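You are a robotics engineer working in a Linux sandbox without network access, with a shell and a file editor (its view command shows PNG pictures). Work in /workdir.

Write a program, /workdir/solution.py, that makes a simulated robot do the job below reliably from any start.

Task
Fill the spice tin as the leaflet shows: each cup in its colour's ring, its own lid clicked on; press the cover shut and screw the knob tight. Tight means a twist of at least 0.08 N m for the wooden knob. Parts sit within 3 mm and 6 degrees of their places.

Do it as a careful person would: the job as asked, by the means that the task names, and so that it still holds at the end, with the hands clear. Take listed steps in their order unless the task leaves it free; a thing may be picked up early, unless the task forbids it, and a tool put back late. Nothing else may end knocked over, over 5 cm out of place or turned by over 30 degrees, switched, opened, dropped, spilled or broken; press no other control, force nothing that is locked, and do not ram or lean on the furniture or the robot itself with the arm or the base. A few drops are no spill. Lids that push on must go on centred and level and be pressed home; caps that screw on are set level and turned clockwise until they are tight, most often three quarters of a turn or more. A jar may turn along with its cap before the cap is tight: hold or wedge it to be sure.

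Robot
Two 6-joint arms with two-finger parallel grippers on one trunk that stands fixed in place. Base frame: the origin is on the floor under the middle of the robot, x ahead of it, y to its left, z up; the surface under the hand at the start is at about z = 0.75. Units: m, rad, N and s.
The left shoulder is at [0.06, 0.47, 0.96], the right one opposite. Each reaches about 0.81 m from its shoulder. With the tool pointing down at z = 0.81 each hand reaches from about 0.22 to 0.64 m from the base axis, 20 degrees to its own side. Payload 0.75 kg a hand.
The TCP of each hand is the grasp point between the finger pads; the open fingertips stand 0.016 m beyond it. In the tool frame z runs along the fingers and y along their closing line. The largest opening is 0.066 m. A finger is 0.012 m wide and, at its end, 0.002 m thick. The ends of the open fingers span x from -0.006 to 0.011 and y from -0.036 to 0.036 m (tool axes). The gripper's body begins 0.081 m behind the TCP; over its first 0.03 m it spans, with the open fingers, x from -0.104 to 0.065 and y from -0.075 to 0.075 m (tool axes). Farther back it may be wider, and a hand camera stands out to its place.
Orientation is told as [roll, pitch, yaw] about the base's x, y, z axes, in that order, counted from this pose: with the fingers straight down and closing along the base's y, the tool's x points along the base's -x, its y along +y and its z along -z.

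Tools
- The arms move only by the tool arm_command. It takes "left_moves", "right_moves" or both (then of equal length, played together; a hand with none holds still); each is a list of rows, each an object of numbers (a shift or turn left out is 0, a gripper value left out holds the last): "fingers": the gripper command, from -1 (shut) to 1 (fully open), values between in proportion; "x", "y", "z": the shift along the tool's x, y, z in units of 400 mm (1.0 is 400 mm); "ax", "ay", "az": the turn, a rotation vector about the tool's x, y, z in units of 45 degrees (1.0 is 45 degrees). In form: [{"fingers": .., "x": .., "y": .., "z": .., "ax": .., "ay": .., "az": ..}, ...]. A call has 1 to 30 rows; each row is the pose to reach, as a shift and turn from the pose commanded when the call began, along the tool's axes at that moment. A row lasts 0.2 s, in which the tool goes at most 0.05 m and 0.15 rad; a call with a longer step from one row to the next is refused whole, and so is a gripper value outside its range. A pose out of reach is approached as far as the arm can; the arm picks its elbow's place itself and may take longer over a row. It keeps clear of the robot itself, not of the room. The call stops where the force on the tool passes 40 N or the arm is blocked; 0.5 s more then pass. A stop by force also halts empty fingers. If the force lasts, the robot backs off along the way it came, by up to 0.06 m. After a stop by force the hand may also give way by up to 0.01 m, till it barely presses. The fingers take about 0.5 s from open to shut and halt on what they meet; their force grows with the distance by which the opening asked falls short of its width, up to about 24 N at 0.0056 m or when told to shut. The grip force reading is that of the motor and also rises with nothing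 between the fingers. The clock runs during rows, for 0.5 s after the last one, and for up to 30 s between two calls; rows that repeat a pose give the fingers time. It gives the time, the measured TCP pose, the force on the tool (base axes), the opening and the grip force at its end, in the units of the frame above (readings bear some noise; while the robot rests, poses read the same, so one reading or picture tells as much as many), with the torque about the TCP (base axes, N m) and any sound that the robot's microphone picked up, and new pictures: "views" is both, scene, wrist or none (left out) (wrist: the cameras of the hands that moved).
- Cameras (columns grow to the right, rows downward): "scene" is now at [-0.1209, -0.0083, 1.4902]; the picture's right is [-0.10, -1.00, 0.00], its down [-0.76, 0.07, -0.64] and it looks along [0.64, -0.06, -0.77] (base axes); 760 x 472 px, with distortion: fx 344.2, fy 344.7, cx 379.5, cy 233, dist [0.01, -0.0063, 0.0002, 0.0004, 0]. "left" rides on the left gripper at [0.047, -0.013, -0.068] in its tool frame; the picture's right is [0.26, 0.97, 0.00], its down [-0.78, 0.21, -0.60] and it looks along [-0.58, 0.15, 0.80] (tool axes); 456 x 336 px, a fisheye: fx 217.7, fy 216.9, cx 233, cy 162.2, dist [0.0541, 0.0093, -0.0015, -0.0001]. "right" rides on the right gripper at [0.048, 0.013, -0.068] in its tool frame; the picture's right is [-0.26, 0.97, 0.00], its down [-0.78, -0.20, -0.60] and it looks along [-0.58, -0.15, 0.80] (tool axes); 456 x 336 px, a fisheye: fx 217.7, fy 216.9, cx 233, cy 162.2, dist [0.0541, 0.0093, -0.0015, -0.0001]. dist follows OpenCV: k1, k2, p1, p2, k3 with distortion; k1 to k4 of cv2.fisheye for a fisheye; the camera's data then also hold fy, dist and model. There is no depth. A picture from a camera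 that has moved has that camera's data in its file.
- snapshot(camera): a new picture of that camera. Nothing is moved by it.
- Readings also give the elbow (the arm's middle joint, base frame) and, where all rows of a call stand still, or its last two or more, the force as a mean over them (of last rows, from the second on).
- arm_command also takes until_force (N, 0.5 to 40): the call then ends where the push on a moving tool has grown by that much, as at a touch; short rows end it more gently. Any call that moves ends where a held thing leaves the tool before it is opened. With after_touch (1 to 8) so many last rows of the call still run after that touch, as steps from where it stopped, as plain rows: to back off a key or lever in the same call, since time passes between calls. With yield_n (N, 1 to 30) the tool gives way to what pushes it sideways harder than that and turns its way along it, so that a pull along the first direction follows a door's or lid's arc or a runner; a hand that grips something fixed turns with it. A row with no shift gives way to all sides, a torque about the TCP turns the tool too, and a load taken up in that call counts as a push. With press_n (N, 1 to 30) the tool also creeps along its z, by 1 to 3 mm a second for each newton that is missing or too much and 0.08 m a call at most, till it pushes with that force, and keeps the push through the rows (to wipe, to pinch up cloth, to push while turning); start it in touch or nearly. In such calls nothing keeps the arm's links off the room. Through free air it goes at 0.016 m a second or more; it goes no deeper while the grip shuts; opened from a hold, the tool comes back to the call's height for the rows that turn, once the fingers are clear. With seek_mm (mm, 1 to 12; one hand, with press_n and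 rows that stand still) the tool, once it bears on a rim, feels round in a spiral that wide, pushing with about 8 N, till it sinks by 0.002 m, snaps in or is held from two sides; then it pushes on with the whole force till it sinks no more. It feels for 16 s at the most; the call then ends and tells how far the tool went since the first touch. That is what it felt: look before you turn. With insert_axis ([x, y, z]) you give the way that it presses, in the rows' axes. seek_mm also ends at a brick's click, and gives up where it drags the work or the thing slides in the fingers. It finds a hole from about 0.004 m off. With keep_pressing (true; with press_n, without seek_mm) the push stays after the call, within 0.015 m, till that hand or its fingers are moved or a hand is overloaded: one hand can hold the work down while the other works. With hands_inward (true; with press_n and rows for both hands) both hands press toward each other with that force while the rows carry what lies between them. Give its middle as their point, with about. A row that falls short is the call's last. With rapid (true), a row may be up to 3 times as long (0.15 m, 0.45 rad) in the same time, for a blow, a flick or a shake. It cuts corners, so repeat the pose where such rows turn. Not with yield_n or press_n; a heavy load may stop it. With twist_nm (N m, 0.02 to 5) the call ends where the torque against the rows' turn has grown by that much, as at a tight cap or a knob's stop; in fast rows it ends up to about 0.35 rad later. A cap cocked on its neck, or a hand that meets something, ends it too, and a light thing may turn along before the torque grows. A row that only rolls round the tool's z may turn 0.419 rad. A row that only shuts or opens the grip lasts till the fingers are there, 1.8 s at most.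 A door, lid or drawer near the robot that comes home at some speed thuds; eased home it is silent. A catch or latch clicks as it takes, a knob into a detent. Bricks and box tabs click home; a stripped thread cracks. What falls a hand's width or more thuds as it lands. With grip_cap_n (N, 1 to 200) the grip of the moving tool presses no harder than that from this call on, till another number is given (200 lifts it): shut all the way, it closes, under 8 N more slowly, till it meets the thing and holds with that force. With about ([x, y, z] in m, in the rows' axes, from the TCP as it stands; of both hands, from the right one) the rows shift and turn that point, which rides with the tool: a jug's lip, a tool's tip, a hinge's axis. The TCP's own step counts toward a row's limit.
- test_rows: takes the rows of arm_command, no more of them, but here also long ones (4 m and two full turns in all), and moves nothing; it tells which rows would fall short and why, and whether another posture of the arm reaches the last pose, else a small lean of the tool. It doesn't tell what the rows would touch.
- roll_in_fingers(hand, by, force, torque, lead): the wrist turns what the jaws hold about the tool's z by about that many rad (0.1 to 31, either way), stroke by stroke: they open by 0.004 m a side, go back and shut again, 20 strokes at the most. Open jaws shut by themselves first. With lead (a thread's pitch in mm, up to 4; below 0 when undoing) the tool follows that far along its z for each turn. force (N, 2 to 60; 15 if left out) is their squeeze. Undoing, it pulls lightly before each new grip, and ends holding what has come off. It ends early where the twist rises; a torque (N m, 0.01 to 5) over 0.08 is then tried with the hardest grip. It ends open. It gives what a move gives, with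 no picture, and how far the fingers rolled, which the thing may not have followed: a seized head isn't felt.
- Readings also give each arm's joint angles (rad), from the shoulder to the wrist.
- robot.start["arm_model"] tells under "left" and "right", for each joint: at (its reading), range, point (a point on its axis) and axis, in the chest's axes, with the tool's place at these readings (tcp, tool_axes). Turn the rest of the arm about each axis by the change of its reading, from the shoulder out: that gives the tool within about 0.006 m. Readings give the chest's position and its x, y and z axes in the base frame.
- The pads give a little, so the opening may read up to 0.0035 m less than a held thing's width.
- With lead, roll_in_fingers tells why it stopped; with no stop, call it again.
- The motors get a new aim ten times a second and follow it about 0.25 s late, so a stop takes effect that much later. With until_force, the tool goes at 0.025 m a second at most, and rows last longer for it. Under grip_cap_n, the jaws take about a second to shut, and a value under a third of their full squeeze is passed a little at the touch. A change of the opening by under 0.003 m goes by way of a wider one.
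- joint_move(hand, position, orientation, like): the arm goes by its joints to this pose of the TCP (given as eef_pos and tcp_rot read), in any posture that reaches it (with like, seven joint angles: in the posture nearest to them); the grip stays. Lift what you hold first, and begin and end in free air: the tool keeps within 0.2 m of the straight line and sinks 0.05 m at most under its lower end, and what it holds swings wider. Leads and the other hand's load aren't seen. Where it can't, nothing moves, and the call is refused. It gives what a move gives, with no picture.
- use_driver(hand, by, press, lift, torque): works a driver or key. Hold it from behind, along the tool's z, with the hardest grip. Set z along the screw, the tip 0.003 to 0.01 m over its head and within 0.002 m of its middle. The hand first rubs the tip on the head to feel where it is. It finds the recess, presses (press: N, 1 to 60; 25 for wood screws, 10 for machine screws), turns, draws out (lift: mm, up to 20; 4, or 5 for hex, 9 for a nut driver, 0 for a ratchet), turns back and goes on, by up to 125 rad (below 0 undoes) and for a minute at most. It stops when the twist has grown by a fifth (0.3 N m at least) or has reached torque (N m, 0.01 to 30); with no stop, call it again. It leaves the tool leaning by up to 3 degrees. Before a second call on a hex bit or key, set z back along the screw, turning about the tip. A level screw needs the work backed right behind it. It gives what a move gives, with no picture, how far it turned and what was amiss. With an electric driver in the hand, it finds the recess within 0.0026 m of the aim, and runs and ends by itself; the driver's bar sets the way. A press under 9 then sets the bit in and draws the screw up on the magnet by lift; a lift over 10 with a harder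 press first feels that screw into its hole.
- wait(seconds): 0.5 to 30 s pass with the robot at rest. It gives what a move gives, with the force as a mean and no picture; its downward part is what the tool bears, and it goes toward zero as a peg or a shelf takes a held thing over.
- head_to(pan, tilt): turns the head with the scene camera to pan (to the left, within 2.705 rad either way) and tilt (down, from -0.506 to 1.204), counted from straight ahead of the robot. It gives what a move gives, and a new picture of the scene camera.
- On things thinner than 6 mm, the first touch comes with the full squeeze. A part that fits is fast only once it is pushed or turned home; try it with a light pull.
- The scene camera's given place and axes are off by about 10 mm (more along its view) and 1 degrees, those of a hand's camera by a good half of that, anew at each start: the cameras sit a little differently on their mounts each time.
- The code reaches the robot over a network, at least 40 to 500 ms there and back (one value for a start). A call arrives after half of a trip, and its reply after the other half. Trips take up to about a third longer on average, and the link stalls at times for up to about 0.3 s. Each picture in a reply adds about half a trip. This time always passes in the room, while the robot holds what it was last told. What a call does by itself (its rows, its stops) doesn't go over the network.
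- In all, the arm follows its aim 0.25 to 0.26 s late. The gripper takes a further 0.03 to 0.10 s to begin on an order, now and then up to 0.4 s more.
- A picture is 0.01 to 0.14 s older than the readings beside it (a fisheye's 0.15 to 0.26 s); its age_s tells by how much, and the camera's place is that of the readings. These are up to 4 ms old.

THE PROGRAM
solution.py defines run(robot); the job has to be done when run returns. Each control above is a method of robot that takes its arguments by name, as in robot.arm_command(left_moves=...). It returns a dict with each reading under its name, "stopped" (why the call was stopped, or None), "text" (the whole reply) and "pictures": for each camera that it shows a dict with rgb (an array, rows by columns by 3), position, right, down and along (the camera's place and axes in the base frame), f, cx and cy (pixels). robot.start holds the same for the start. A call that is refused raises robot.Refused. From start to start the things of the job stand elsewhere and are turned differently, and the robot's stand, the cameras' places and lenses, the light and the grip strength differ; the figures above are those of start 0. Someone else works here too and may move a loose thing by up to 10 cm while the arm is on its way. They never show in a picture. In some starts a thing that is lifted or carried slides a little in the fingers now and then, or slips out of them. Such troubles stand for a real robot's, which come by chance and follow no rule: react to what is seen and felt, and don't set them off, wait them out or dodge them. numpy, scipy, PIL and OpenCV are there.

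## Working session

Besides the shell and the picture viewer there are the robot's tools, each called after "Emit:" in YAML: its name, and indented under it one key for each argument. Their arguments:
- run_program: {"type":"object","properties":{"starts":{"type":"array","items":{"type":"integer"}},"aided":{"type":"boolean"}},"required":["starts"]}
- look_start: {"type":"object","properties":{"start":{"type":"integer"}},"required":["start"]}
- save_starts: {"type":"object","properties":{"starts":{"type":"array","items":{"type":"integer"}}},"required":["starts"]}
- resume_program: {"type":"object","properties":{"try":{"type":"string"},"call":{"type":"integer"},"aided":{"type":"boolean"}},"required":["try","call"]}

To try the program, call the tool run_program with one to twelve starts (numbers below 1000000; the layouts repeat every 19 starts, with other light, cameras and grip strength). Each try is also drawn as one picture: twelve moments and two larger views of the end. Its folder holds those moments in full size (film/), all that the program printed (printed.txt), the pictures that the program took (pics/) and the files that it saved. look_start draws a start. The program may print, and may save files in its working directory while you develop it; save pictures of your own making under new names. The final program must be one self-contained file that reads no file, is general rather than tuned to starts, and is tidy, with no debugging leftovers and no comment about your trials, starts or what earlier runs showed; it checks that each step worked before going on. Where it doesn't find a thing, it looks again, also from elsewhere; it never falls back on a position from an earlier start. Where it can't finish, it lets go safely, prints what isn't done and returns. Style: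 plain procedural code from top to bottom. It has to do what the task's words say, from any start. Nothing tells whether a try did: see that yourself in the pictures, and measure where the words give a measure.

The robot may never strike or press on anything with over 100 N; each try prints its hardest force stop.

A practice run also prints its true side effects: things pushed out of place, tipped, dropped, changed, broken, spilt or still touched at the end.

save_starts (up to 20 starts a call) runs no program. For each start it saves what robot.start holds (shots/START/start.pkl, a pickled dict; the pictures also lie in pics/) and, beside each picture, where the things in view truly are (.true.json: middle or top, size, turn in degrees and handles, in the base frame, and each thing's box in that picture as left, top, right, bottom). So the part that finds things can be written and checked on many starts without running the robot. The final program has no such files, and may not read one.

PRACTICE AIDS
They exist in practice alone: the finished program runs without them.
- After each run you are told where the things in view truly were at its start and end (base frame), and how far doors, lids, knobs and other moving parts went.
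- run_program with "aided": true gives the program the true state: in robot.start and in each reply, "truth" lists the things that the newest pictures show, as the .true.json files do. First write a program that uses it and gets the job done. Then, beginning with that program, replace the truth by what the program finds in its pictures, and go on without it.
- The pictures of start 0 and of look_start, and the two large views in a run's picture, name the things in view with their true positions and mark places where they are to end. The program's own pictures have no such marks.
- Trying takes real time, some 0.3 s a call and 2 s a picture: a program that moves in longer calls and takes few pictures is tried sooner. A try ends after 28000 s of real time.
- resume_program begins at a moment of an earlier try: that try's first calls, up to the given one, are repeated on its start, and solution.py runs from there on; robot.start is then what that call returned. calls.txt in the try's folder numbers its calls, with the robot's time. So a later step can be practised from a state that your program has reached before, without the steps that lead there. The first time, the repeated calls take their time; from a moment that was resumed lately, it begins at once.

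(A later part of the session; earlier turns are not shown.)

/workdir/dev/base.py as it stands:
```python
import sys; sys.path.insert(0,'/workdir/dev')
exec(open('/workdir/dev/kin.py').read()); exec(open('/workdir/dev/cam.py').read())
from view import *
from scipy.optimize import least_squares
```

View /workdir/pics/b.png

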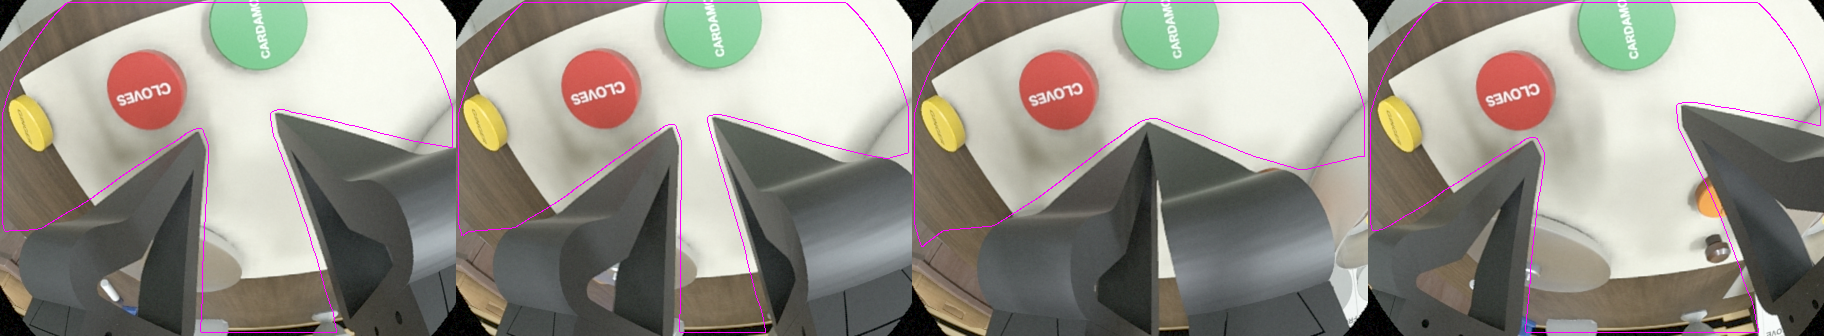

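```bash
cd /workdir; ls -la . src dev runs; cat src/00_head.py src/10_geom.py
```

```text
.:
total 52
drwxr-xr-x  8 agent agent 4096 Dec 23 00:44 .
drwxr-xr-x 22 root  root  4096 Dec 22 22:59 ..
drwxr-xr-x  2 agent agent 4096 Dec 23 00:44 dev
-rw-r--r--  1 agent agent  364 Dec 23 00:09 mont.py
drwxr-xr-x  2 agent agent 4096 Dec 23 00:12 pics
drwxr-xr-x  8 agent agent 4096 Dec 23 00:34 runs
drwxr-xr-x 21 agent agent 4096 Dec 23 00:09 shots
-rw-r--r--  1 agent agent  528 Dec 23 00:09 show.py
-rw-r--r--  1 agent agent  676 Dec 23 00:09 show2.py
-rw-r--r--  1 agent agent 4378 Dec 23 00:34 solution.py
drwxr-xr-x  2 agent agent 4096 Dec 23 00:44 src
drwxr-xr-x  3 agent agent 4096 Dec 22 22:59 start0

dev:
total 108260
drwxr-xr-x 2 agent agent     4096 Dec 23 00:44 .
drwxr-xr-x 8 agent agent     4096 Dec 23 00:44 ..
-rw-r--r-- 1 agent agent 17576589 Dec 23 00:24 ba1.pkl
-rw-r--r-- 1 agent agent     1810 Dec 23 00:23 ba1.py
-rw-r--r-- 1 agent agent     2133 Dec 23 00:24 ba2.py
-rw-r--r-- 1 agent agent      189 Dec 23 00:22 base.py
-rw-r--r-- 1 agent agent 93176216 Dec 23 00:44 cal0.pkl
-rw-r--r-- 1 agent agent     1859 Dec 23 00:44 cal0.py
-rw-r--r-- 1 agent agent     2464 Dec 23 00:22 cam.py
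-rw-r--r-- 1 agent agent     1692 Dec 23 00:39 col.py
-rw-r--r-- 1 agent agent      834 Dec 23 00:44 core.py
-rw-r--r-- 1 agent agent     1286 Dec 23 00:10 e1.py
-rw-r--r-- 1 agent agent     1557 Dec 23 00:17 e2.py
-rw-r--r-- 1 agent agent     1421 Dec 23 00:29 e3.py
-rw-r--r-- 1 agent agent     1109 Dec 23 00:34 e4.py
-rw-r--r-- 1 agent agent     2073 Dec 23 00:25 fing.py
-rw-r--r-- 1 agent agent     3803 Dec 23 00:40 fing2.py
-rw-r--r-- 1 agent agent     2315 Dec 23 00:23 fit.py
-rw-r--r-- 1 agent agent     1625 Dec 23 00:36 fr.py
-rw-r--r-- 1 agent agent      594 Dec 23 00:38 fr2.py
-rw-r--r-- 1 agent agent     1168 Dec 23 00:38 fr3.py
-rw-r--r-- 1 agent agent     2097 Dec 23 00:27 geo.py
-rw-r--r-- 1 agent agent     1166 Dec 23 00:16 k1.py
-rw-r--r-- 1 agent agent     1600 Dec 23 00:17 kin.py
-rw-r--r-- 1 agent agent     1669 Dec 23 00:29 lib0.py
-rw-r--r-- 1 agent agent      606 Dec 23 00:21 view.py

runs:
total 32
drwxr-xr-x 8 agent agent 4096 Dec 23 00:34 .
drwxr-xr-x 8 agent agent 4096 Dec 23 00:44 ..
drwxr-xr-x 4 agent agent 4096 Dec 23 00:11 002_start0
drwxr-xr-x 4 agent agent 4096 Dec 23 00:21 003_start0
drwxr-xr-x 4 agent agent 4096 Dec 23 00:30 004_start0
drwxr-xr-x 4 agent agent 4096 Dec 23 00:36 005_start0
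drwxr-xr-x 4 agent agent 4096 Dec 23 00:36 005_start1
drwxr-xr-x 4 agent agent 4096 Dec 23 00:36 005_start2

src:
total 32
drwxr-xr-x 2 agent agent  4096 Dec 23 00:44 .
drwxr-xr-x 8 agent agent  4096 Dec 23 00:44 ..
-rw-r--r-- 1 agent agent  2022 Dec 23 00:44 00_head.py
-rw-r--r-- 1 agent agent  4032 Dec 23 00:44 10_geom.py
-rw-r--r-- 1 agent agent 14390 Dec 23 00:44 20_vision.py
"""Fills the tea spice tin as its leaflet shows: pestle and spoon, cups, lids, cover, knob."""
import cv2
import numpy as np
from scipy.ndimage import gaussian_filter1d
from scipy.spatial.transform import Rotation

# The robot (m, rad).
HANDS = ('left', 'right')
UP = np.array([0.0, 0.0, 1.0])
FINGERS_DOWN = np.diag([-1.0, 1.0, -1.0])
SHOULDER = {'left': np.array([0.06, 0.47, 0.96]), 'right': np.array([0.06, -0.47, 0.96])}
UPPER_ARM, FOREARM, HAND_LENGTH = np.array([0.05955, 0.0, 0.3]), 0.3, 0.2
OPEN = 0.066
FINGERTIP = np.array([0.003, 0.0, 0.0157])
# A finger's cross-sections: z, x of its back and front, y of its inner and outer side beyond half the opening.
FINGER = np.array([[0.0157, -0.0012, 0.0078, 0.0, 0.0025], [-0.033, -0.0185, 0.0195, 0.004, 0.0235],
                   [-0.046, -0.023, 0.0245, 0.005, 0.029], [-0.052, -0.025, 0.032, 0.006, 0.031],
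                   [-0.066, -0.029, 0.035, 0.006, 0.035]])
# The straight edges by which a hand's camera sees a finger: start, end, outward direction, points.
FINGER_EDGES = (([0.0065, 0.00019, 0.01575], [-0.0008, 0.00011, 0.0154], [0, 0, 1], 6),
                ([-0.00216, 0.00052, 0.0125], [-0.02252, 0.00602, -0.045], [-1, 0, 0], 20),
                ([0.00922, 0.00403, 0.013], [0.01714, 0.01945, -0.025], [0, 1, 0.3], 20))
EDGE_NOISE = 0.6

# The kit. Heights in the tin count from the top of its ring plate; a loose part's from its foot.
COLOURS = ('black', 'yellow', 'brown', 'red', 'green', 'blue', 'orange')
PAINT = {'red': np.array([200, 45, 45]), 'orange': np.array([230, 130, 55]), 'yellow': np.array([225, 190, 55]),
         'brown': np.array([135, 88, 62]), 'green': np.array([70, 165, 90]), 'blue': np.array([70, 130, 220]),
         'black': np.array([55, 55, 58]), 'brass': np.array([175, 128, 35])}
RING_BEARING = {'red': 90, 'yellow': 30, 'brown': -30, 'green': -90, 'orange': -150, 'blue': 150}
RING_PITCH, RING_RADIUS = 0.064, 0.0309
TIN_INNER, TIN_OUTER, RIM_Z, MAT_Z = 0.099, 0.102, 0.046, -0.021
PLATE_HEIGHT = 0.779

state = {}


# ---------------------------------------------------------------- poses and the arm's kinematics

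def turn(vector):
    return cv2.Rodrigues(np.asarray(vector, float))[0]


def about(axis, angle):
    c, s = np.cos(angle), np.sin(angle)
    return np.array({'y': [[c, 0, s], [0, 1, 0], [-s, 0, c]], 'z': [[c, -s, 0], [s, c, 0], [0, 0, 1]]}[axis])


def pose(place=(0, 0, 0), axes=np.eye(3)):
    result = np.eye(4)
    result[:3, :3], result[:3, 3] = axes, place
    return result


def nudge(start, change):
    """The pose shifted by change[:3] and turned about its own origin by change[3:], in base axes."""
    return pose(start[:3, 3] + change[:3], turn(change[3:]) @ start[:3, :3])


def change_between(start, end):
    return np.r_[end[:3, 3] - start[:3, 3], Rotation.from_matrix(end[:3, :3] @ start[:3, :3].T).as_rotvec()]


def raised(start, height):
    return pose(start[:3, 3] + height * UP, start[:3, :3])


def carried(frame, points):
    return points @ frame[:3, :3].T + frame[:3, 3]


def unit(vectors):
    return vectors / (np.linalg.norm(vectors, axis=-1, keepdims=True) + 1e-12)


def tilt_of(frame):
    return np.arccos(min(1, frame[2, 2]))


def tool_axes(yaw, lean=0.0):
    """Fingers down, the camera looking toward yaw, the fingertips swung that way by lean."""
    return about('z', yaw) @ about('y', -lean) @ FINGERS_DOWN


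def forward(hand, q):
    upper = about('z', q[0]) @ about('y', q[1])
    lower = upper @ about('y', q[2])
    axes = lower @ about('z', q[3]) @ about('y', q[4]) @ about('z', q[5])
    return pose(SHOULDER[hand] + upper @ UPPER_ARM + FOREARM * lower[:, 2] + HAND_LENGTH * axes[:, 2], axes)


def inverse(hand, tool):
    wrist = tool[:3, 3] - HAND_LENGTH * tool[:3, 2] - SHOULDER[hand]
    upper, kink = np.linalg.norm(UPPER_ARM), np.arctan2(UPPER_ARM[0], UPPER_ARM[2])
    bend = np.arccos(np.clip((wrist @ wrist - upper ** 2 - FOREARM ** 2) / (2 * upper * FOREARM), -1, 1))
    waist = np.arctan2(wrist[1], wrist[0])
    shoulder = (np.arctan2(np.hypot(*wrist[:2]), wrist[2]) - kink
                - np.arctan2(FOREARM * np.sin(bend), upper + FOREARM * np.cos(bend)))
    rest = (about('z', waist) @ about('y', shoulder + bend + kink)).T @ tool[:3, :3]
    return np.array([waist, shoulder, bend + kink, np.arctan2(rest[1, 2], rest[0, 2]),
                     np.arccos(np.clip(rest[2, 2], -1, 1)), np.arctan2(rest[2, 1], -rest[2, 0])])


def slopes(function, at, step=1e-5):
    """How the pose function(at) changes with each of its numbers."""
    start = function(at)
    return np.column_stack([change_between(start, function(at + step * e)) / step for e in np.eye(len(at))])


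# ---------------------------------------------------------------- calibration
# state['calib'] holds, for each arm, six joint offsets and six errors of the camera's mount, then the tin's x, y, z, yaw.

def offsets(hand, calib=None):
    first = 12 * HANDS.index(hand)
    return (state['calib'] if calib is None else calib)[first:first + 12]


def read_joints(hand):
    reading = state['reading']
    axes = Rotation.from_euler('xyz', reading[hand + '_tcp_rot']).as_matrix() @ FINGERS_DOWN
    return inverse(hand, pose(reading[hand + '_eef_pos'], axes))


def tool_pose(hand):
    return forward(hand, read_joints(hand) + offsets(hand)[:6])


def mount_pose(hand, calib=None):
    return nudge(state['mount'][hand], offsets(hand, calib)[6:])


def camera_pose(hand, q, calib=None):
    return forward(hand, q + offsets(hand, calib)[:6]) @ mount_pose(hand, calib)


def tin_pose(calib=None):
    x, y, z, yaw = (state['calib'] if calib is None else calib)[24:]
    return pose([x, y, z], about('z', yaw))


def learn(slope, prior, change, posterior):
    """Kalman step: a fit with this prior spread has moved a pose that depends on the calibration by slope."""
    gain = state['spread'] @ slope.T @ np.linalg.inv(prior)
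    state['calib'] = state['calib'] + gain @ change
    spread = state['spread'] + gain @ (posterior - prior) @ gain.T
    state['spread'] = (spread + spread.T) / 2
```

```bash
cd /workdir; cat src/20_vision.py
```

```text
# ---------------------------------------------------------------- cameras

def make_view(picture, frame, hand=None, q=None, gap=None):
    return dict(image=picture['rgb'].astype(np.float32), frame=frame, hand=hand, q=q, gap=gap, dist=picture['dist'],
                focal=np.array([picture['f'], picture['fy']]), middle=np.array([picture['cx'], picture['cy']]),
                fisheye=picture['model'] == 'fisheye')


def given_frame(picture):
    axes = np.column_stack([picture['right'], picture['down'], picture['along']])
    return pose(picture['position'], Rotation.from_matrix(axes).as_matrix())


def project(view, points):
    local, k = (points - view['frame'][:3, 3]) @ view['frame'][:3, :3], view['dist']
    if view['fisheye']:
        across = np.hypot(local[..., 0], local[..., 1]) + 1e-12
        angle = np.minimum(np.arctan2(across, local[..., 2]), 1.5)
        a2 = angle ** 2
        flat = local[..., :2] * (angle * (1 + a2 * (k[0] + a2 * (k[1] + a2 * (k[2] + a2 * k[3])))) / across)[..., None]
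    else:
        x, y = np.moveaxis(local[..., :2] / np.maximum(local[..., 2:], 1e-3), -1, 0)
        r2 = np.minimum(x * x + y * y, 3)
        grow = 1 + r2 * (k[0] + r2 * (k[1] + r2 * k[4]))
        flat = np.stack([x * grow + 2 * k[2] * x * y + k[3] * (r2 + 2 * x * x),
                         y * grow + 2 * k[3] * x * y + k[2] * (r2 + 2 * y * y)], -1)
    return flat * view['focal'] + view['middle']


def sample(image, pixels):
    flat = pixels.reshape(-1, 2).astype(np.float32)
    padded = np.concatenate([flat, np.zeros((2000 - len(flat) % 2000, 2), np.float32)]).reshape(-1, 2000, 2)
    values = cv2.remap(image, padded, None, cv2.INTER_LINEAR).reshape((-1,) + image.shape[2:])
    return values[:len(flat)].reshape(pixels.shape[:-1] + image.shape[2:])


def finger_slices(gap, count):
    """The corners of each finger's cross-sections, in the tool frame: finger, slice, corner, xyz."""
    z = np.linspace(FINGER[0, 0], FINGER[-1, 0], count)
    back, front, inner, outer = (np.interp(-z, -FINGER[:, 0], FINGER[:, i]) for i in range(1, 5))
    one = np.stack([np.stack([x, gap / 2 + y, z], -1)
                    for x, y in ((back, inner), (front, inner), (front, outer), (back, outer))], 1)
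    return np.stack([one, one * [1, -1, 1]])


def clear_pixels(view):
    """1 where the picture shows the room, 0 at its border and behind the hand's own fingers."""
    if 'clear' not in view:
        height, width = view['image'].shape[:2]
        clear = np.zeros((height, width), np.uint8)
        if view['fisheye']:
            cv2.circle(clear, (width // 2, height // 2), width // 2 + 8, 1, -1)
            own = dict(view, frame=mount_pose(view['hand']))
            for finger in project(own, finger_slices(view['gap'], 24)).round().astype(np.int32):
                for near, far in zip(finger, finger[1:]):
                    cv2.fillConvexPoly(clear, cv2.convexHull(np.vstack([near, far])), 0)
        else:
            clear[:] = 1
        view['clear'] = cv2.erode(clear, np.ones((7, 7)), borderValue=0).astype(np.float32)
    return view['clear']


# ---------------------------------------------------------------- outlines of things
# An outline has a row for each point: place, direction of the edge, direction away from the thing, the thing's tint.

def tint_of(colour):
    """The way in RGB in which a thing of this colour differs from its surroundings."""
    if colour not in PAINT:
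        return np.zeros(3)
    return -unit(np.ones(3)) if colour == 'black' else unit(PAINT[colour] - np.mean(PAINT[colour]))


def spokes(count):
    angles = (np.arange(count) + 0.5) * 2 * np.pi / count
    return np.stack([np.cos(angles), np.sin(angles), 0 * angles], -1)


def outline_rows(points, along, outward, colour=None):
    return np.hstack(np.broadcast_arrays(points, along, outward, tint_of(colour)))


def circle(radius, z, colour=None, centre=(0, 0, 0), count=None):
    out = spokes(count or int(np.clip(radius * 2400, 20, 150)))
    return outline_rows(centre + radius * out + z * UP, np.cross(UP, out), out, colour)


def facing(rows, eye):
    return ((eye - rows[:, :3]) * rows[:, 6:9]).sum(1) > 0


def flanks(bottom, top, eye, colour=None, count=8):
    """The two lines that bound a cone between the circles bottom and top, each given as (radius, z)."""
    (r0, z0), (r1, z1) = bottom, top
    cosine = (r0 + (r1 - r0) * (eye[2] - z0) / (z1 - z0)) / (np.hypot(*eye[:2]) + 1e-9)
    rows = [np.zeros((0, 12))]
    for side in (-1, 1) if abs(cosine) < 0.95 else ():
        out = about('z', np.arctan2(eye[1], eye[0]) + side * np.arccos(cosine))[:, 0]
        start, along = r0 * out + z0 * UP, (r1 - r0) * out + (z1 - z0) * UP
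        rows.append(outline_rows(start + (np.arange(count)[:, None] + 0.5) / count * along, unit(along), out, colour))
    return np.vstack(rows)


def drum(radius, z0, z1, eye, colour=None, count=8):
    """A cylinder seen from above: its top edge, its flanks and the near part of its bottom edge."""
    top, bottom = circle(radius, z1, colour), circle(radius, z0, colour)
    top[facing(top, eye), 9:] = 0
    return np.vstack([top, bottom[facing(bottom, eye)], flanks((radius, z0), (radius, z1), eye, colour, count)])


def blocked(points, eye, frame, radius, z0, z1):
    """Which points does a cylinder hide from the eye?"""
    back = np.linalg.inv(frame)
    points, eye = carried(back, points), carried(back, eye)
    ray = eye - points
    ends = (np.array([[z0], [z1]]) - points[:, 2]) / (ray[:, 2] + 1e-12)
    first, last = np.maximum(ends.min(0), 0), np.minimum(ends.max(0), 1)
    nearest = np.clip(-(points * ray)[:, :2].sum(1) / ((ray[:, :2] ** 2).sum(1) + 1e-12), first, last)
    return (first < last) & (np.linalg.norm(points[:, :2] + nearest[:, None] * ray[:, :2], axis=1) < radius)


def behind_tin_wall(points, eye, tin):
    back = np.linalg.inv(tin)
    points, eye = carried(back, points), carried(back, eye)
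    at_rim = points + (eye - points) * ((RIM_Z - points[:, 2]) / (eye[2] - points[:, 2]))[:, None]
    inside = np.hypot(*points[:, :2].T) < TIN_INNER + 0.001
    return (points[:, 2] < RIM_Z - 0.002) & np.where(inside, np.hypot(*at_rim[:, :2].T) > TIN_INNER - 0.001,
                                                      blocked(points, eye, np.eye(4), TIN_OUTER, -1, RIM_Z))


def visible_outline(view, shape, frame, hidden):
    eye = view['frame'][:3, 3]
    rows = shape(carried(np.linalg.inv(frame), eye))
    points = carried(frame, rows[:, :3])
    return rows[(sample(clear_pixels(view), project(view, points)) > 0.99) & ~hidden(points, eye)]


def drawn(view, rows, frame):
    """The outline's pixels, and there its outward normals in the picture."""
    points = carried(frame, rows[:, :3])
    pixels = project(view, points)
    along, outward = (project(view, points + 1e-4 * rows[:, i:i + 3] @ frame[:3, :3].T) - pixels for i in (3, 6))
    normals = unit(along[:, ::-1] * [1, -1])
    return pixels, normals * np.where((normals * outward).sum(1) < 0, -1, 1)[:, None]


# ---------------------------------------------------------------- fitting outlines to a picture

def edge_worth(gradient, tints):
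    """From 0 to 1: how much a colour gradient across the outline looks like the thing's edge."""
    size = np.linalg.norm(gradient, axis=-1)
    agreement = -(gradient * tints).sum(-1) / (size + 1)
    return size / (size + 10) * np.where(tints.any(-1), np.clip(0.6 + 2 * agreement, 0.15, 1), 0.8)


def find_edges(view, pixels, normals, tints, reach):
    """For each outline point, how far along its normal the likeliest edge lies, and that edge's worth."""
    steps = np.arange(-reach - 2.5, reach + 2.6, 0.5)
    line = pixels[:, None] + steps[None, :, None] * normals[:, None]
    sideways = (normals[:, ::-1] * [1, -1])[:, None]
    profile = sum(sample(view['image'], line + k * sideways) for k in (-1, 0, 1)) / 3
    gradient = 2 * gaussian_filter1d(profile, 1.2, axis=1, order=1)
    size = np.linalg.norm(gradient, axis=-1)
    before, after = np.roll(size, 1, 1), np.roll(size, -1, 1)
    worth = edge_worth(gradient, tints[:, None]) * (size >= before) * (size > after) * (np.abs(steps) <= reach)
    best = np.arange(len(pixels)), (worth ** 2 * np.exp(-(steps / reach) ** 2)).argmax(1)
    fraction = 0.5 * (before[best] - after[best]) / np.minimum(before[best] - 2 * size[best] + after[best], -1e-6)
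    return steps[best[1]] + 0.5 * np.clip(fraction, -1, 1), worth[best]


def fit_outline(view, shape, expected, prior, hidden, start=None, reaches=(4, 3, 2, 1.5)):
    """The pose near the expected one in which the outline lies on the picture's edges.

    Returns it with its covariance, the share of the outline that lies on an edge, and the number of such points."""
    weight = np.linalg.inv(prior)
    change = np.zeros(6) if start is None else change_between(expected, start)
    for reach in reaches:
        frame = nudge(expected, change)
        rows = visible_outline(view, shape, frame, hidden)
        if len(rows) < 6:
            return expected, prior, 0.0, 0
        pixels, normals = drawn(view, rows, frame)
        distance, worth = find_edges(view, pixels, normals, rows[:, 9:], reach)
        slope = np.column_stack([((project(view, carried(nudge(frame, 1e-5 * e), rows[:, :3])) - pixels)
                                  * normals).sum(1) / 1e-5 for e in np.eye(6)])
        step = np.zeros(6)
        for softness in np.linspace(0.6, 0.25, 6) * reach:
            trust = worth ** 2 / (1 + ((distance - slope @ step) / softness) ** 2) ** 2 / EDGE_NOISE ** 2
            information = slope.T @ (slope * trust[:, None]) + weight
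            step = np.linalg.solve(information, slope.T @ (trust * distance) - weight @ change)
        change = change + step
    on_edge = (np.abs(distance - slope @ step) < 0.8) & (worth > 0.2)
    return nudge(expected, change), np.linalg.inv(information), on_edge.mean(), int(on_edge.sum())


def search_outline(view, shape, frames, shifts, hidden, blur):
    """Of these poses, each tried with all these shifts, the one whose outline lies best on edges."""
    smooth = cv2.GaussianBlur(view['image'], (0, 0), blur) * (0.5 + blur) / 8
    across, down = cv2.Sobel(smooth, -1, 1, 0), cv2.Sobel(smooth, -1, 0, 1)
    best = (-np.inf, frames[0])
    for frame in frames:
        rows = visible_outline(view, shape, frame, hidden)
        if len(rows) < 6:
            continue
        rows = rows[::1 + len(rows) // 120]
        normals = drawn(view, rows, frame)[1]
        pixels = project(view, carried(frame, rows[:, :3]) + shifts[:, None])
        gradient = sample(across, pixels) * normals[:, :1] + sample(down, pixels) * normals[:, 1:]
        score = (edge_worth(gradient, rows[:, 9:]) * sample(clear_pixels(view), pixels)).sum(1) / (len(rows) + 10)
        if score.max() > best[0]:
            best = (score.max(), pose(frame[:3, 3] + shifts[score.argmax()], frame[:3, :3]))
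    return best[1]


def grid(*reaches, step):
    """Shifts along x, y and z, each out to its reach either way."""
    ticks = [np.arange(-round(reach / step), round(reach / step) + 1) * step for reach in reaches]
    return np.stack(np.meshgrid(*ticks, indexing='ij'), -1).reshape(-1, 3)


def nothing_hidden(points, eye):
    return np.zeros(len(points), bool)


def finger_outline(gap):
    rows = []
    for side in (np.array([1, 1, 1]), np.array([1, -1, 1])):
        for start, end, outward, count in FINGER_EDGES:
            points = np.linspace(start, end, count) + [0, gap / 2, 0]
            rows.append(outline_rows(points * side, unit(np.subtract(end, start) * side), outward * side, 'black'))
    return np.vstack(rows)


def calibrate_on_fingers(view, search):
    """Learn where the camera sits on its hand from where it sees the open fingers."""
    hand, rows = view['hand'], finger_outline(view['gap'])
    own = dict(view, frame=mount_pose(hand), clear=np.ones(view['image'].shape[:2], np.float32))
    slope = slopes(lambda calib: own['frame'] @ np.linalg.inv(mount_pose(hand, calib)), state['calib'])
    prior = slope @ state['spread'] @ slope.T + np.diag([0.0002] * 3 + [0.003] * 3) ** 2
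    start = None
    if search:
        shifts = grid(0.0105, 0.0105, 0.015, step=0.0015)
        start = search_outline(own, lambda eye: rows, [np.eye(4)], shifts, nothing_hidden, 1.2)
    seen, posterior, share, _ = fit_outline(own, lambda eye: rows, np.eye(4), prior, nothing_hidden, start)
    if share > 0.55:
        learn(slope, prior, change_between(np.eye(4), seen), posterior)
        view['frame'] = camera_pose(hand, view['q'])
        view.pop('clear', None)
    return share > 0.55


def ring_centre(colour):
    return np.zeros(3) if colour == 'black' else RING_PITCH * about('z', np.radians(RING_BEARING[colour]))[:, 0]


def rings_outline(eye):
    return np.vstack([circle(RING_RADIUS, 0, colour, ring_centre(colour), 60) for colour in COLOURS])


def search_rings(view, tin, reach, yaws):
    """The tin's pose within reach of this one in which its rings lie best on bands of their colours."""
    step, margin = 0.002, 0.1
    ticks = np.arange(-round((reach + margin) / step), round((reach + margin) / step) + 1) * step
    plane = np.stack(np.meshgrid(ticks, ticks, [0], indexing='ij'), -1)[:, :, 0]
    top = sample(view['image'], project(view, plane + tin[:3, 3]))
    chroma = top - top.mean(-1, keepdims=True)
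    strength = np.linalg.norm(chroma, axis=-1)
    likeness = {colour: (np.clip(chroma @ tint_of(colour) / (strength + 1), 0, 1) ** 12
                         * np.minimum(strength / 45, 1)).astype(np.float32) for colour in RING_BEARING}
    border, best = round(reach / step), (-np.inf, tin)
    patch = plane[border:len(plane) - border, border:len(plane) - border]
    for yaw in yaws:
        score = 0
        for colour, like in likeness.items():
            radius = np.linalg.norm(patch - about('z', yaw) @ ring_centre(colour), axis=-1)
            band, hole = np.exp(-((radius - 0.0285) / 0.003) ** 2), radius < 0.022
            kernel = (band / band.sum() - hole / hole.sum()).astype(np.float32)
            score = score + np.sqrt(np.maximum(cv2.matchTemplate(like, kernel, cv2.TM_CCORR), 0))
        if score.max() > best[0]:
            shift = (np.array(np.unravel_index(score.argmax(), score.shape)) - border) * step
            best = (score.max(), pose(tin[:3, 3] + [*shift, 0], about('z', yaw)))
    return best[1]
```

```bash
cd /workdir; cat dev/core.py dev/cal0.py dev/lib0.py dev/view.py
```

```text
import sys, glob, pickle, json; sys.path.insert(0,'/workdir/dev')
for _f in sorted(glob.glob('/workdir/src/*.py')): exec(compile(open(_f).read(),_f,'exec'))
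from view import sheet
np.set_printoptions(precision=4, suppress=True, linewidth=170)
def overlay(view, items, z=2, crop=None):
    im=cv2.resize(view['image'].astype(np.uint8),None,fx=z,fy=z,interpolation=cv2.INTER_CUBIC)
    for pts,col in items:
        for u in project(view,pts): 
            x,y=((u+.5)*z-.5).round().astype(int)
            if 0<=x<im.shape[1]-1 and 0<=y<im.shape[0]-1: im[y:y+2,x:x+2]=col
    if crop is not None:
        c=((project(view,np.array(crop[0],float))+.5)*z).astype(int); r=crop[1]
        im=cv2.copyMakeBorder(im,r,r,r,r,cv2.BORDER_CONSTANT); c=np.clip(c,0,np.array(im.shape[1::-1])-2*r); im=im[c[1]:c[1]+2*r,c[0]:c[0]+2*r]
    return im
exec(open('/workdir/dev/core.py').read())
L=pickle.load(open('runs/003_start0/log.pkl','rb'))
s=L[0][1]; state['reading']=s
state['calib']=np.r_[np.zeros(24),0.45,-0.06,0.779,0]
state['spread']=np.diag(([.01,.01,.01,.035,.035,.04,.004,.004,.006,.01,.01,.01]*2+[1e-4,1e-4,.003,1e-3]))**2
state['mount']={h:np.linalg.inv(tool_pose(h))@given_frame(s['pictures'][h]) for h in HANDS}
def wview(r,h):
    state['reading']=r; q=read_joints(h); return make_view(r['pictures'][h],camera_pose(h,q),h,q,r[h+'_finger_gap'])
n={'left':0,'right':0}; V=[]
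for t,r,c in L:
    if t!='tin': continue
    h=list(r['pictures'])[0]; v=wview(r,h)
    if n[h]<3: calibrate_on_fingers(v,n[h]==0)
    tin=tin_pose()
    slope=slopes(lambda c: v['frame']@np.linalg.inv(camera_pose(h,v['q'],c))@tin_pose(c),state['calib'])
    prior=slope@state['spread']@slope.T+np.diag([.0005]*3+[.002]*3)**2
    start=search_rings(v,tin,0.04,np.radians([-6,-3,0,3,6])) if n[h]<2 else None
    hid=lambda p,e:behind_tin_wall(p,e,tin)
    seen,post,share,cnt=fit_outline(v,rings_outline,tin,prior,hid,start)
    ch=change_between(tin,seen); learn(slope,prior,ch,post); n[h]+=1
    v['frame']=tin_pose()@np.linalg.inv(seen)@v['frame']; V.append(v)
    if __name__=='__main__' and (n[h]<6 or n[h]%4==0): print(h,'%.2f'%share,cnt,(ch*1e3).round(1))
print((state['calib']*1e3).round(1))
pickle.dump((state['calib'],state['mount'],V),open('dev/cal0.pkl','wb'))
sheet([overlay(v,[(carried(tin_pose(),visible_outline(v,rings_outline,tin_pose(),hid)[:,:3]),(255,0,255))])//1 for v in (V[5],V[23])],2,1)
L=pickle.load(open('runs/003_start0/log.pkl','rb'))
ims=[]
for t,r,c in [l for l in L if l[0]=='fing'][1::1]:
    v=wview(r,'right'); im=(255*(v['image']/255)**.6).astype(np.uint8); e=cv2.Canny((clear_pixels(v)*255).astype(np.uint8),50,100)>0; im[e]=(255,0,255); ims.append(im)
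sheet(ims,4,1,'pics/b.png')
CMD = {}
LAST = {}
LOG = []
def note(r, tag=''):
    LAST.clear(); LAST.update(r)
    LOG.append((tag, {k: v for k, v in r.items()}, {h: (CMD[h][0].copy(), CMD[h][1].copy()) for h in CMD}))
    return r
def meas(h): return np.array(LAST[h + '_eef_pos']), rot_of(LAST[h + '_tcp_rot'])
def init(robot):
    note(robot.start, 'start')
    for h in ('left', 'right'): CMD[h] = meas(h)
def row(h, p, R, f=None):
    p0, Rc = CMD[h]
    d = Rc.T @ (p - p0) / 0.4
    a = Rot.from_matrix(Rc.T @ R).as_rotvec() / (np.pi / 4)
    r = dict(x=float(d[0]), y=float(d[1]), z=float(d[2]), ax=float(a[0]), ay=float(a[1]), az=float(a[2]))
    if f is not None: r['fingers'] = float(f)
    return r
def move(robot, h, p, R=None, f=None, step=0.04, hold=1, tag='', **kw):
    p = np.array(p, float); p0, Rc = CMD[h]
    if R is None: R = Rc
    q = ik(h, p, R)
    if q is None or q[2] < 0.35:
        say('skip', p); return None
    rv = Rot.from_matrix(Rc.T @ R).as_rotvec()
    n = int(max(1, np.ceil(np.linalg.norm(p - p0) / step), np.ceil(np.linalg.norm(rv) / 0.14)))
    rows = [row(h, p0 + (p - p0) * t, Rc @ Rot.from_rotvec(rv * t).as_matrix(), f) for t in np.arange(1, n + 1) / n]
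    rows += [rows[-1]] * hold
    r = robot.arm_command(**{h + '_moves': rows}, **kw)
    CMD[h] = (p, R)
    note(r, tag)
    pm, Rm = meas(h)
    say(tag, h, 'cmd', p.round(4), 'err mm', ((pm - p) * 1000).round(1), 'dq mrad', ((ik(h,pm,Rm)-q)*1000).round(1), 'F', r[h + '_contact_force'], 'gap', r[h + '_finger_gap'], r['stopped'], 'SHORT' if 'out of reach' in r['text'] else '')
    return r
def dump(): pickle.dump(LOG, open('log.pkl', 'wb'))
def say(*a): print(*a, file=open('say.txt', 'a'))
import cv2, numpy as np
def sheet(ims, cols=2, z=2.0, out='pics/a.png', rot=False):
    ims=[cv2.rotate(i,cv2.ROTATE_180) if rot else i for i in ims]
    H=max(i.shape[0] for i in ims); W=max(i.shape[1] for i in ims)
    ims=[cv2.copyMakeBorder(i,0,H-i.shape[0],0,W-i.shape[1],cv2.BORDER_CONSTANT) for i in ims]
    while len(ims)%cols: ims.append(ims[0]*0)
    im=np.vstack([np.hstack(ims[i:i+cols]) for i in range(0,len(ims),cols)])
    if z!=1: im=cv2.resize(im,None,fx=z,fy=z,interpolation=cv2.INTER_CUBIC if z>1 else cv2.INTER_AREA)
    cv2.imwrite('/workdir/'+out,np.ascontiguousarray(im[:,:,::-1]))
```

View /workdir/start0/pics/000_scene.png

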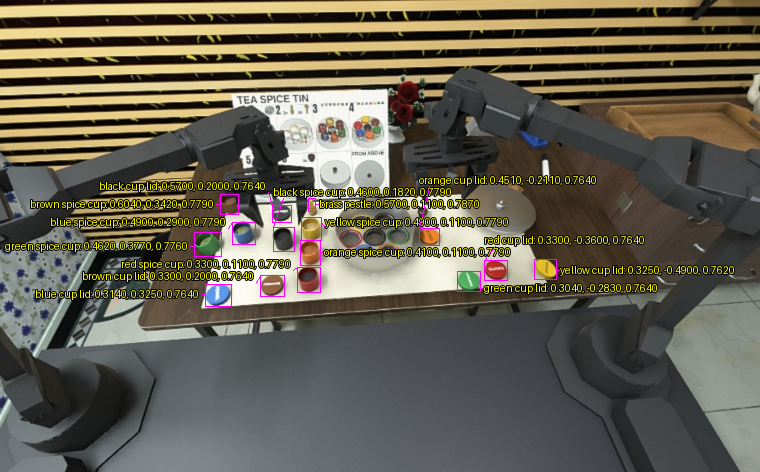

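```bash
cd /workdir; cat dev/e3.py; cat dev/geo.py; cat dev/fr.py dev/fr3.py; cat shots/0/pics/*scene.true.json | head -c 1500; ls shots/0/pics runs/004_start0
```

```text
def aim(robot,h,target,yaw,lean,dist,tag,f=1):
    R=tool_rot(yaw,lean); s=1 if h=='right' else -1
    cam=np.array([0.0476,s*0.013,-0.0676]); d=np.array([-0.40,-s*0.14,0.9])
    p=np.array(target)-R@(cam+dist*d)
    return move(robot,h,p,R,views='wrist',tag=tag,hold=2,f=f)
def run(robot):
    init(robot)
    move(robot,'right',[0.35,-0.35,1.05],rot_of([0,0,0]))
    move(robot,'left',[0.45,0.2,1.0],rot_of([0,-0.7,0]))
    for y,z in ((0.21,0.925),(0.125,0.925),(0.045,0.925)):
        aim(robot,'left',[0.685,y,z],-0.15,0.7,0.15,'leaf')
        aim(robot,'left',[0.685,y,z],-0.15,0.7,0.125,'leaf')
    move(robot,'left',[0.50,0.2,0.95],rot_of([0,-0.6,0]))
    for yaw in (0,-0.7):
        aim(robot,'left',[0.57,0.11,0.80],yaw,0.6,0.12,'pestle')
    move(robot,'left',[0.50,0.25,0.93],rot_of([0,-0.6,0]))
    for yaw in (0.3,-0.3,-0.9):
        aim(robot,'left',[0.57,0.29,0.80],yaw,0.55,0.125,'spoon')
    move(robot,'left',[0.35,0.35,1.0],rot_of([0,0,0]))
    move(robot,'right',[0.45,-0.3,0.92],rot_of([0,-0.5,0]))
    for yaw,lean in ((0.0,0.6),(0.6,0.6),(1.0,0.3),(0.3,0.0)):
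        aim(robot,'right',[0.52,-0.195,0.775],yaw,lean,0.14,'knob')
    move(robot,'right',[0.45,-0.3,0.92],rot_of([0,-0.5,0]))
    for yaw,lean,d in ((0.0,0.6,0.14),(0.6,0.6,0.14),(-0.5,0.5,0.14),(0.3,0.0,0.14),(0.3,0.0,0.25),(0.,0.7,0.25),(-0.6,0.7,0.25)):
        aim(robot,'right',[0.54,-0.425,0.785],yaw,lean,d,'cover')
    dump()
exec(open('/workdir/dev/base.py').read()); exec(open('/workdir/dev/fit.py').read())
res=pickle.load(open('/workdir/dev/ba1.pkl','rb'))
V=[]
for h,r,Rv,pv,R0_,p0_,n in res:
    if n<500: continue
    v=View(r['pictures'][h]); v.R=Rv; v.p=pv-[0.45,-0.05,0.778]; v.h=h; V.append(v)
def mvcircle(c,r,ws=(5,3,2,1.5),sel=None,fixxy=False,n=60,thr=3):
    x=np.r_[c,r].astype(float); C=circ(n)
    for w in ws:
        obs=[]
        for v in V:
            P=x[:3]+x[3]*C; u,nn=normals(v,P,np.cross(UP,C)); s,pr=profiles(v,u,nn,w)
            g=np.linalg.norm(gaussian_filter1d(pr,1.2,axis=1,order=1),axis=-1); d,b=peak(s,g,w)
            ok=inside(v,u)&(b>thr)&(pr.max(-1).max(-1)>70)
            if sel: ok&=sel(v,P,C)
            obs.append((v,C[ok],(u+d[:,None]*nn)[ok],nn[ok]))
        f=lambda x:np.concatenate([((v.project(x[:3]+x[3]*C_)-u)*nn).sum(1) for v,C_,u,nn in obs]+[x[:2]*(1e5 if fixxy else 0)])
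        o=least_squares(f,x,loss='cauchy',f_scale=0.4,x_scale=.001); x=o.x
    return (x*1e3).round(2),len(o.fun),np.median(abs(o.fun)).round(2)
far=lambda v,P,C:((P-v.p)*C).sum(1)>0.02
near=lambda v,P,C:((P-v.p)*C).sum(1)<-0.01
if __name__=='__main__':
    print('pestle hole',mvcircle([-0.042,0.074,0],0.007,n=20))
    print('spoon hole',mvcircle([-0.042,-0.074,0],0.004,n=20))
    print('center hole',mvcircle([0,0,0],0.025,ws=(1.5,1)))
    print('center hole bottom',mvcircle([0,0,-0.012],0.025,sel=far))
    for z in (0.035,0.042,0.05): print('rim',mvcircle([0,0,z],0.104,ws=(8,5,3,2,2),sel=far,n=120))
    print('plate edge',mvcircle([0,0,0],0.1,sel=far,n=120,thr=1))
    for nm,t in (('yellow',(0.49,0.11)),('orange',(0.41,.11)),('red',(.33,.11)),('black',(.46,.182)),('blue',(.49,.29))):
        print(nm,np.array(t)-[.45,-.06],mvcircle([t[0]-.45,t[1]+.06,0.022],0.024,sel=far))
    for nm,t in (('orange',(0.451,-0.211)),('green',(0.304,-.283)),('brown',(.33,.2))):
        print(nm,np.array(t)-[.45,-.06],mvcircle([t[0]-.45,t[1]+.06,-0.008],0.027,sel=far))
    ims=[]
    for i in (5,9,11,24): ims.append(V[i].top(np.zeros(3),0.11,0.00025).astype(np.uint8))
    sheet(ims[:2],2,1)
exec(open('/workdir/dev/base.py').read())
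import glob
def jac(h,q):
    p,R=fk(h,q); J=np.zeros((6,6))
    for j in range(6):
        d=np.zeros(6); d[j]=1e-6; p2,R2=fk(h,q+d); J[:3,j]=(p2-p)/1e-6; J[3:,j]=logm(R2@R.T)/1e-6
    return J
def torques(h,q):
    A = rz(q[0]); B = A @ ry(q[1]); C = A @ ry(q[1] + q[2]); D=C@rz(q[3]); R=D@ry(q[4])
    E=B@[0.05955,0,0.3]; W=E+0.3*C[:,2]
    ms=[(0.8,E*0.6),(0.7,E+0.16*C[:,2]),(0.9,W+0.09*R[:,2])]
    t=np.zeros(6)
    for j,(o,a,k) in enumerate([(0*E,UP,0),(0*E,A[:,1],0),(E,A[:,1],1),(W,C[:,2],2),(W,D[:,1],2),(W,R[:,2],2)]):
        t[j]=sum(np.cross(c-o,[0,0,-9.81*m])@a for m,c in ms[k:])
    return t
if __name__=='__main__':
 for f in sorted(glob.glob('runs/00[5-9]*/log.pkl')):
  L=pickle.load(open(f,'rb'))
  for h in ('left','right'):
    qm=np.array([ik(h,np.array(r[h+'_eef_pos']),rot_of(r[h+'_tcp_rot'])) for t,r,c in L[1:]])
    qc=np.array([ik(h,*c[h]) for t,r,c in L[1:]])
    tau=np.array([jac(h,q).T@np.r_[r[h+'_contact_force'],r[h+'_wrist_torque']] for q,(t,r,c) in zip(qm,L[1:])])
    g=np.array([torques(h,q) for q in qm])
    e=(qc-qm)*1e3; mv=np.diff(qm,axis=0,prepend=qm[:1])*1e3
    print(f,h)
    for j in range(6):
        k=abs(mv[:,j])>6; s=np.sign(mv[k,j])
        A=np.c_[s*0+1,s,g[k,j],s*abs(g[k,j])] if j in(1,2) else np.c_[s*0+1,s]
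        x=np.linalg.lstsq(A,e[k,j],rcond=None)[0]
        B=np.c_[e[:,j]*0+1,e[:,j]/1e3,g[:,j]]; y=np.linalg.lstsq(B,tau[:,j],rcond=None)[0]
        print('  j',j,k.sum(),x.round(2),'res %.1f'%(e[k,j]-A@x).std(),'| tau',y.round(2),'res %.2f'%(tau[:,j]-B@y).std(),'g',g[:,j].min().round(1),g[:,j].max().round(1))
exec(open('/workdir/dev/fr.py').read().split("if __name__")[0])
for f in sorted(glob.glob('runs/005*/log.pkl'))+['runs/003_start0/log.pkl']:
  L=pickle.load(open(f,'rb'))
  for h in ('left','right'):
    idx=[i for i,(t,r,c) in enumerate(L) if t in('fr0','fr1','step')]
    if '003' in f and h=='left': continue
    M=[(np.array(r[h+'_eef_pos']),rot_of(r[h+'_tcp_rot'])) for t,r,c in L]
    qm=np.array([ik(h,*m) for m in M]); g=np.array([torques(h,q) for q in qm])
    def f_(x,full=False):
        out=[]
        for i in idx:
            p,R=L[i][2][h]; p0,Rr=L[0][1][h+'_eef_pos'],rot_of(L[0][1][h+'_tcp_rot'])
            D=expm(x[13:16]/1e3); qc=ik(h,p0+x[10:13]/1e3+D@(p-p0),D@R)
            b=x[:6]/1e3+np.r_[0,x[6]*(g[i,1]-7)/1e3,0,0,0,0]; off=np.r_[0,x[7]+x[8]*(g[i,1]-7),x[9],0,0,0]/1e3
            pp,Rp=fk(h,np.clip(qm[i-1],qc+off-b,qc+off+b))
            out.append(np.r_[(pp-M[i][0])*1e3,logm(Rp@M[i][1].T)*200])
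        return np.array(out) if full else np.r_[np.ravel(out),x[10:]*.1]
    o=least_squares(f_,[5,12,8,3,3,5,1,7,1,0]+[0]*6); e=f_(o.x,True)
    print(f[5:15],h,o.x.round(1),'mm',e[:,:3].std(0).round(2),'mrad',(e[:,3:].std(0)*5).round(1))
{"time_s": 0.0, "things": [{"name": "green spice cup", "centre": [0.462, 0.377, 0.776], "size": [0.048, 0.048, 0.042], "yaw": -63.0, "tilt": 13, "foot_top_z": [0.748, 0.803], "box": [194, 232, 221, 256]}, {"name": "brown spice cup", "centre": [0.604, 0.342, 0.779], "size": [0.048, 0.048, 0.042], "yaw": -73.0, "tilt": 0, "foot_top_z": [0.758, 0.8], "box": [220, 194, 238, 214]}, {"name": "yellow spice cup", "centre": [0.49, 0.11, 0.779], "size": [0.048, 0.048, 0.042], "yaw": -90.0, "tilt": 0, "foot_top_z": [0.758, 0.8], "box": [301, 217, 321, 240]}, {"name": "red spice cup", "centre": [0.33, 0.11, 0.779], "size": [0.048, 0.048, 0.042], "yaw": -90.0, "tilt": 0, "foot_top_z": [0.758, 0.8], "box": [297, 267, 320, 292]}, {"name": "blue spice cup", "centre": [0.49, 0.29, 0.779], "size": [0.048, 0.048, 0.042], "yaw": -90.0, "tilt": 0, "foot_top_z": [0.758, 0.8], "box": [232, 222, 255, 244]}, {"name": "orange spice cup", "centre": [0.41, 0.11, 0.779], "size": [0.048, 0.048, 0.042], "yaw": -90.0, "tilt": 0, "foot_top_z": [0.758, 0.8], "box": [300, 240, 320, 265]}, {"name": "black spice cup", "centre": [0.46, 0.182, 0.779], "size": [0.048, 0.048, 0.042], "yaw": 34.0, "tilt": 0, "foot_top_z": [0.758, 0.8], "box": [273, 227, 294, 251]}, {"name": "brass spice spoon", "centre": [0.57, 0.29, 0.786], "size": [0.019, 0.007, 0.057], "yaw": -90.0, "tilt": 0, "foot_top_z": [0.758, 0.815]}, {"name": "brass pestle", "centre": [0.57, 0.11, 0.787], "size": [0.014, 0.014, 0.058], "yaw": -90.0, "tilt":runs/004_start0:
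calls.txt
film
film.png
log.pkl
pics
printed.txt
say.txt
solution.py

shots/0/pics:
000_left.json
000_left.png
000_left.true.json
000_right.json
000_right.png
000_right.true.json
000_scene.json
000_scene.png
000_scene.true.json
```

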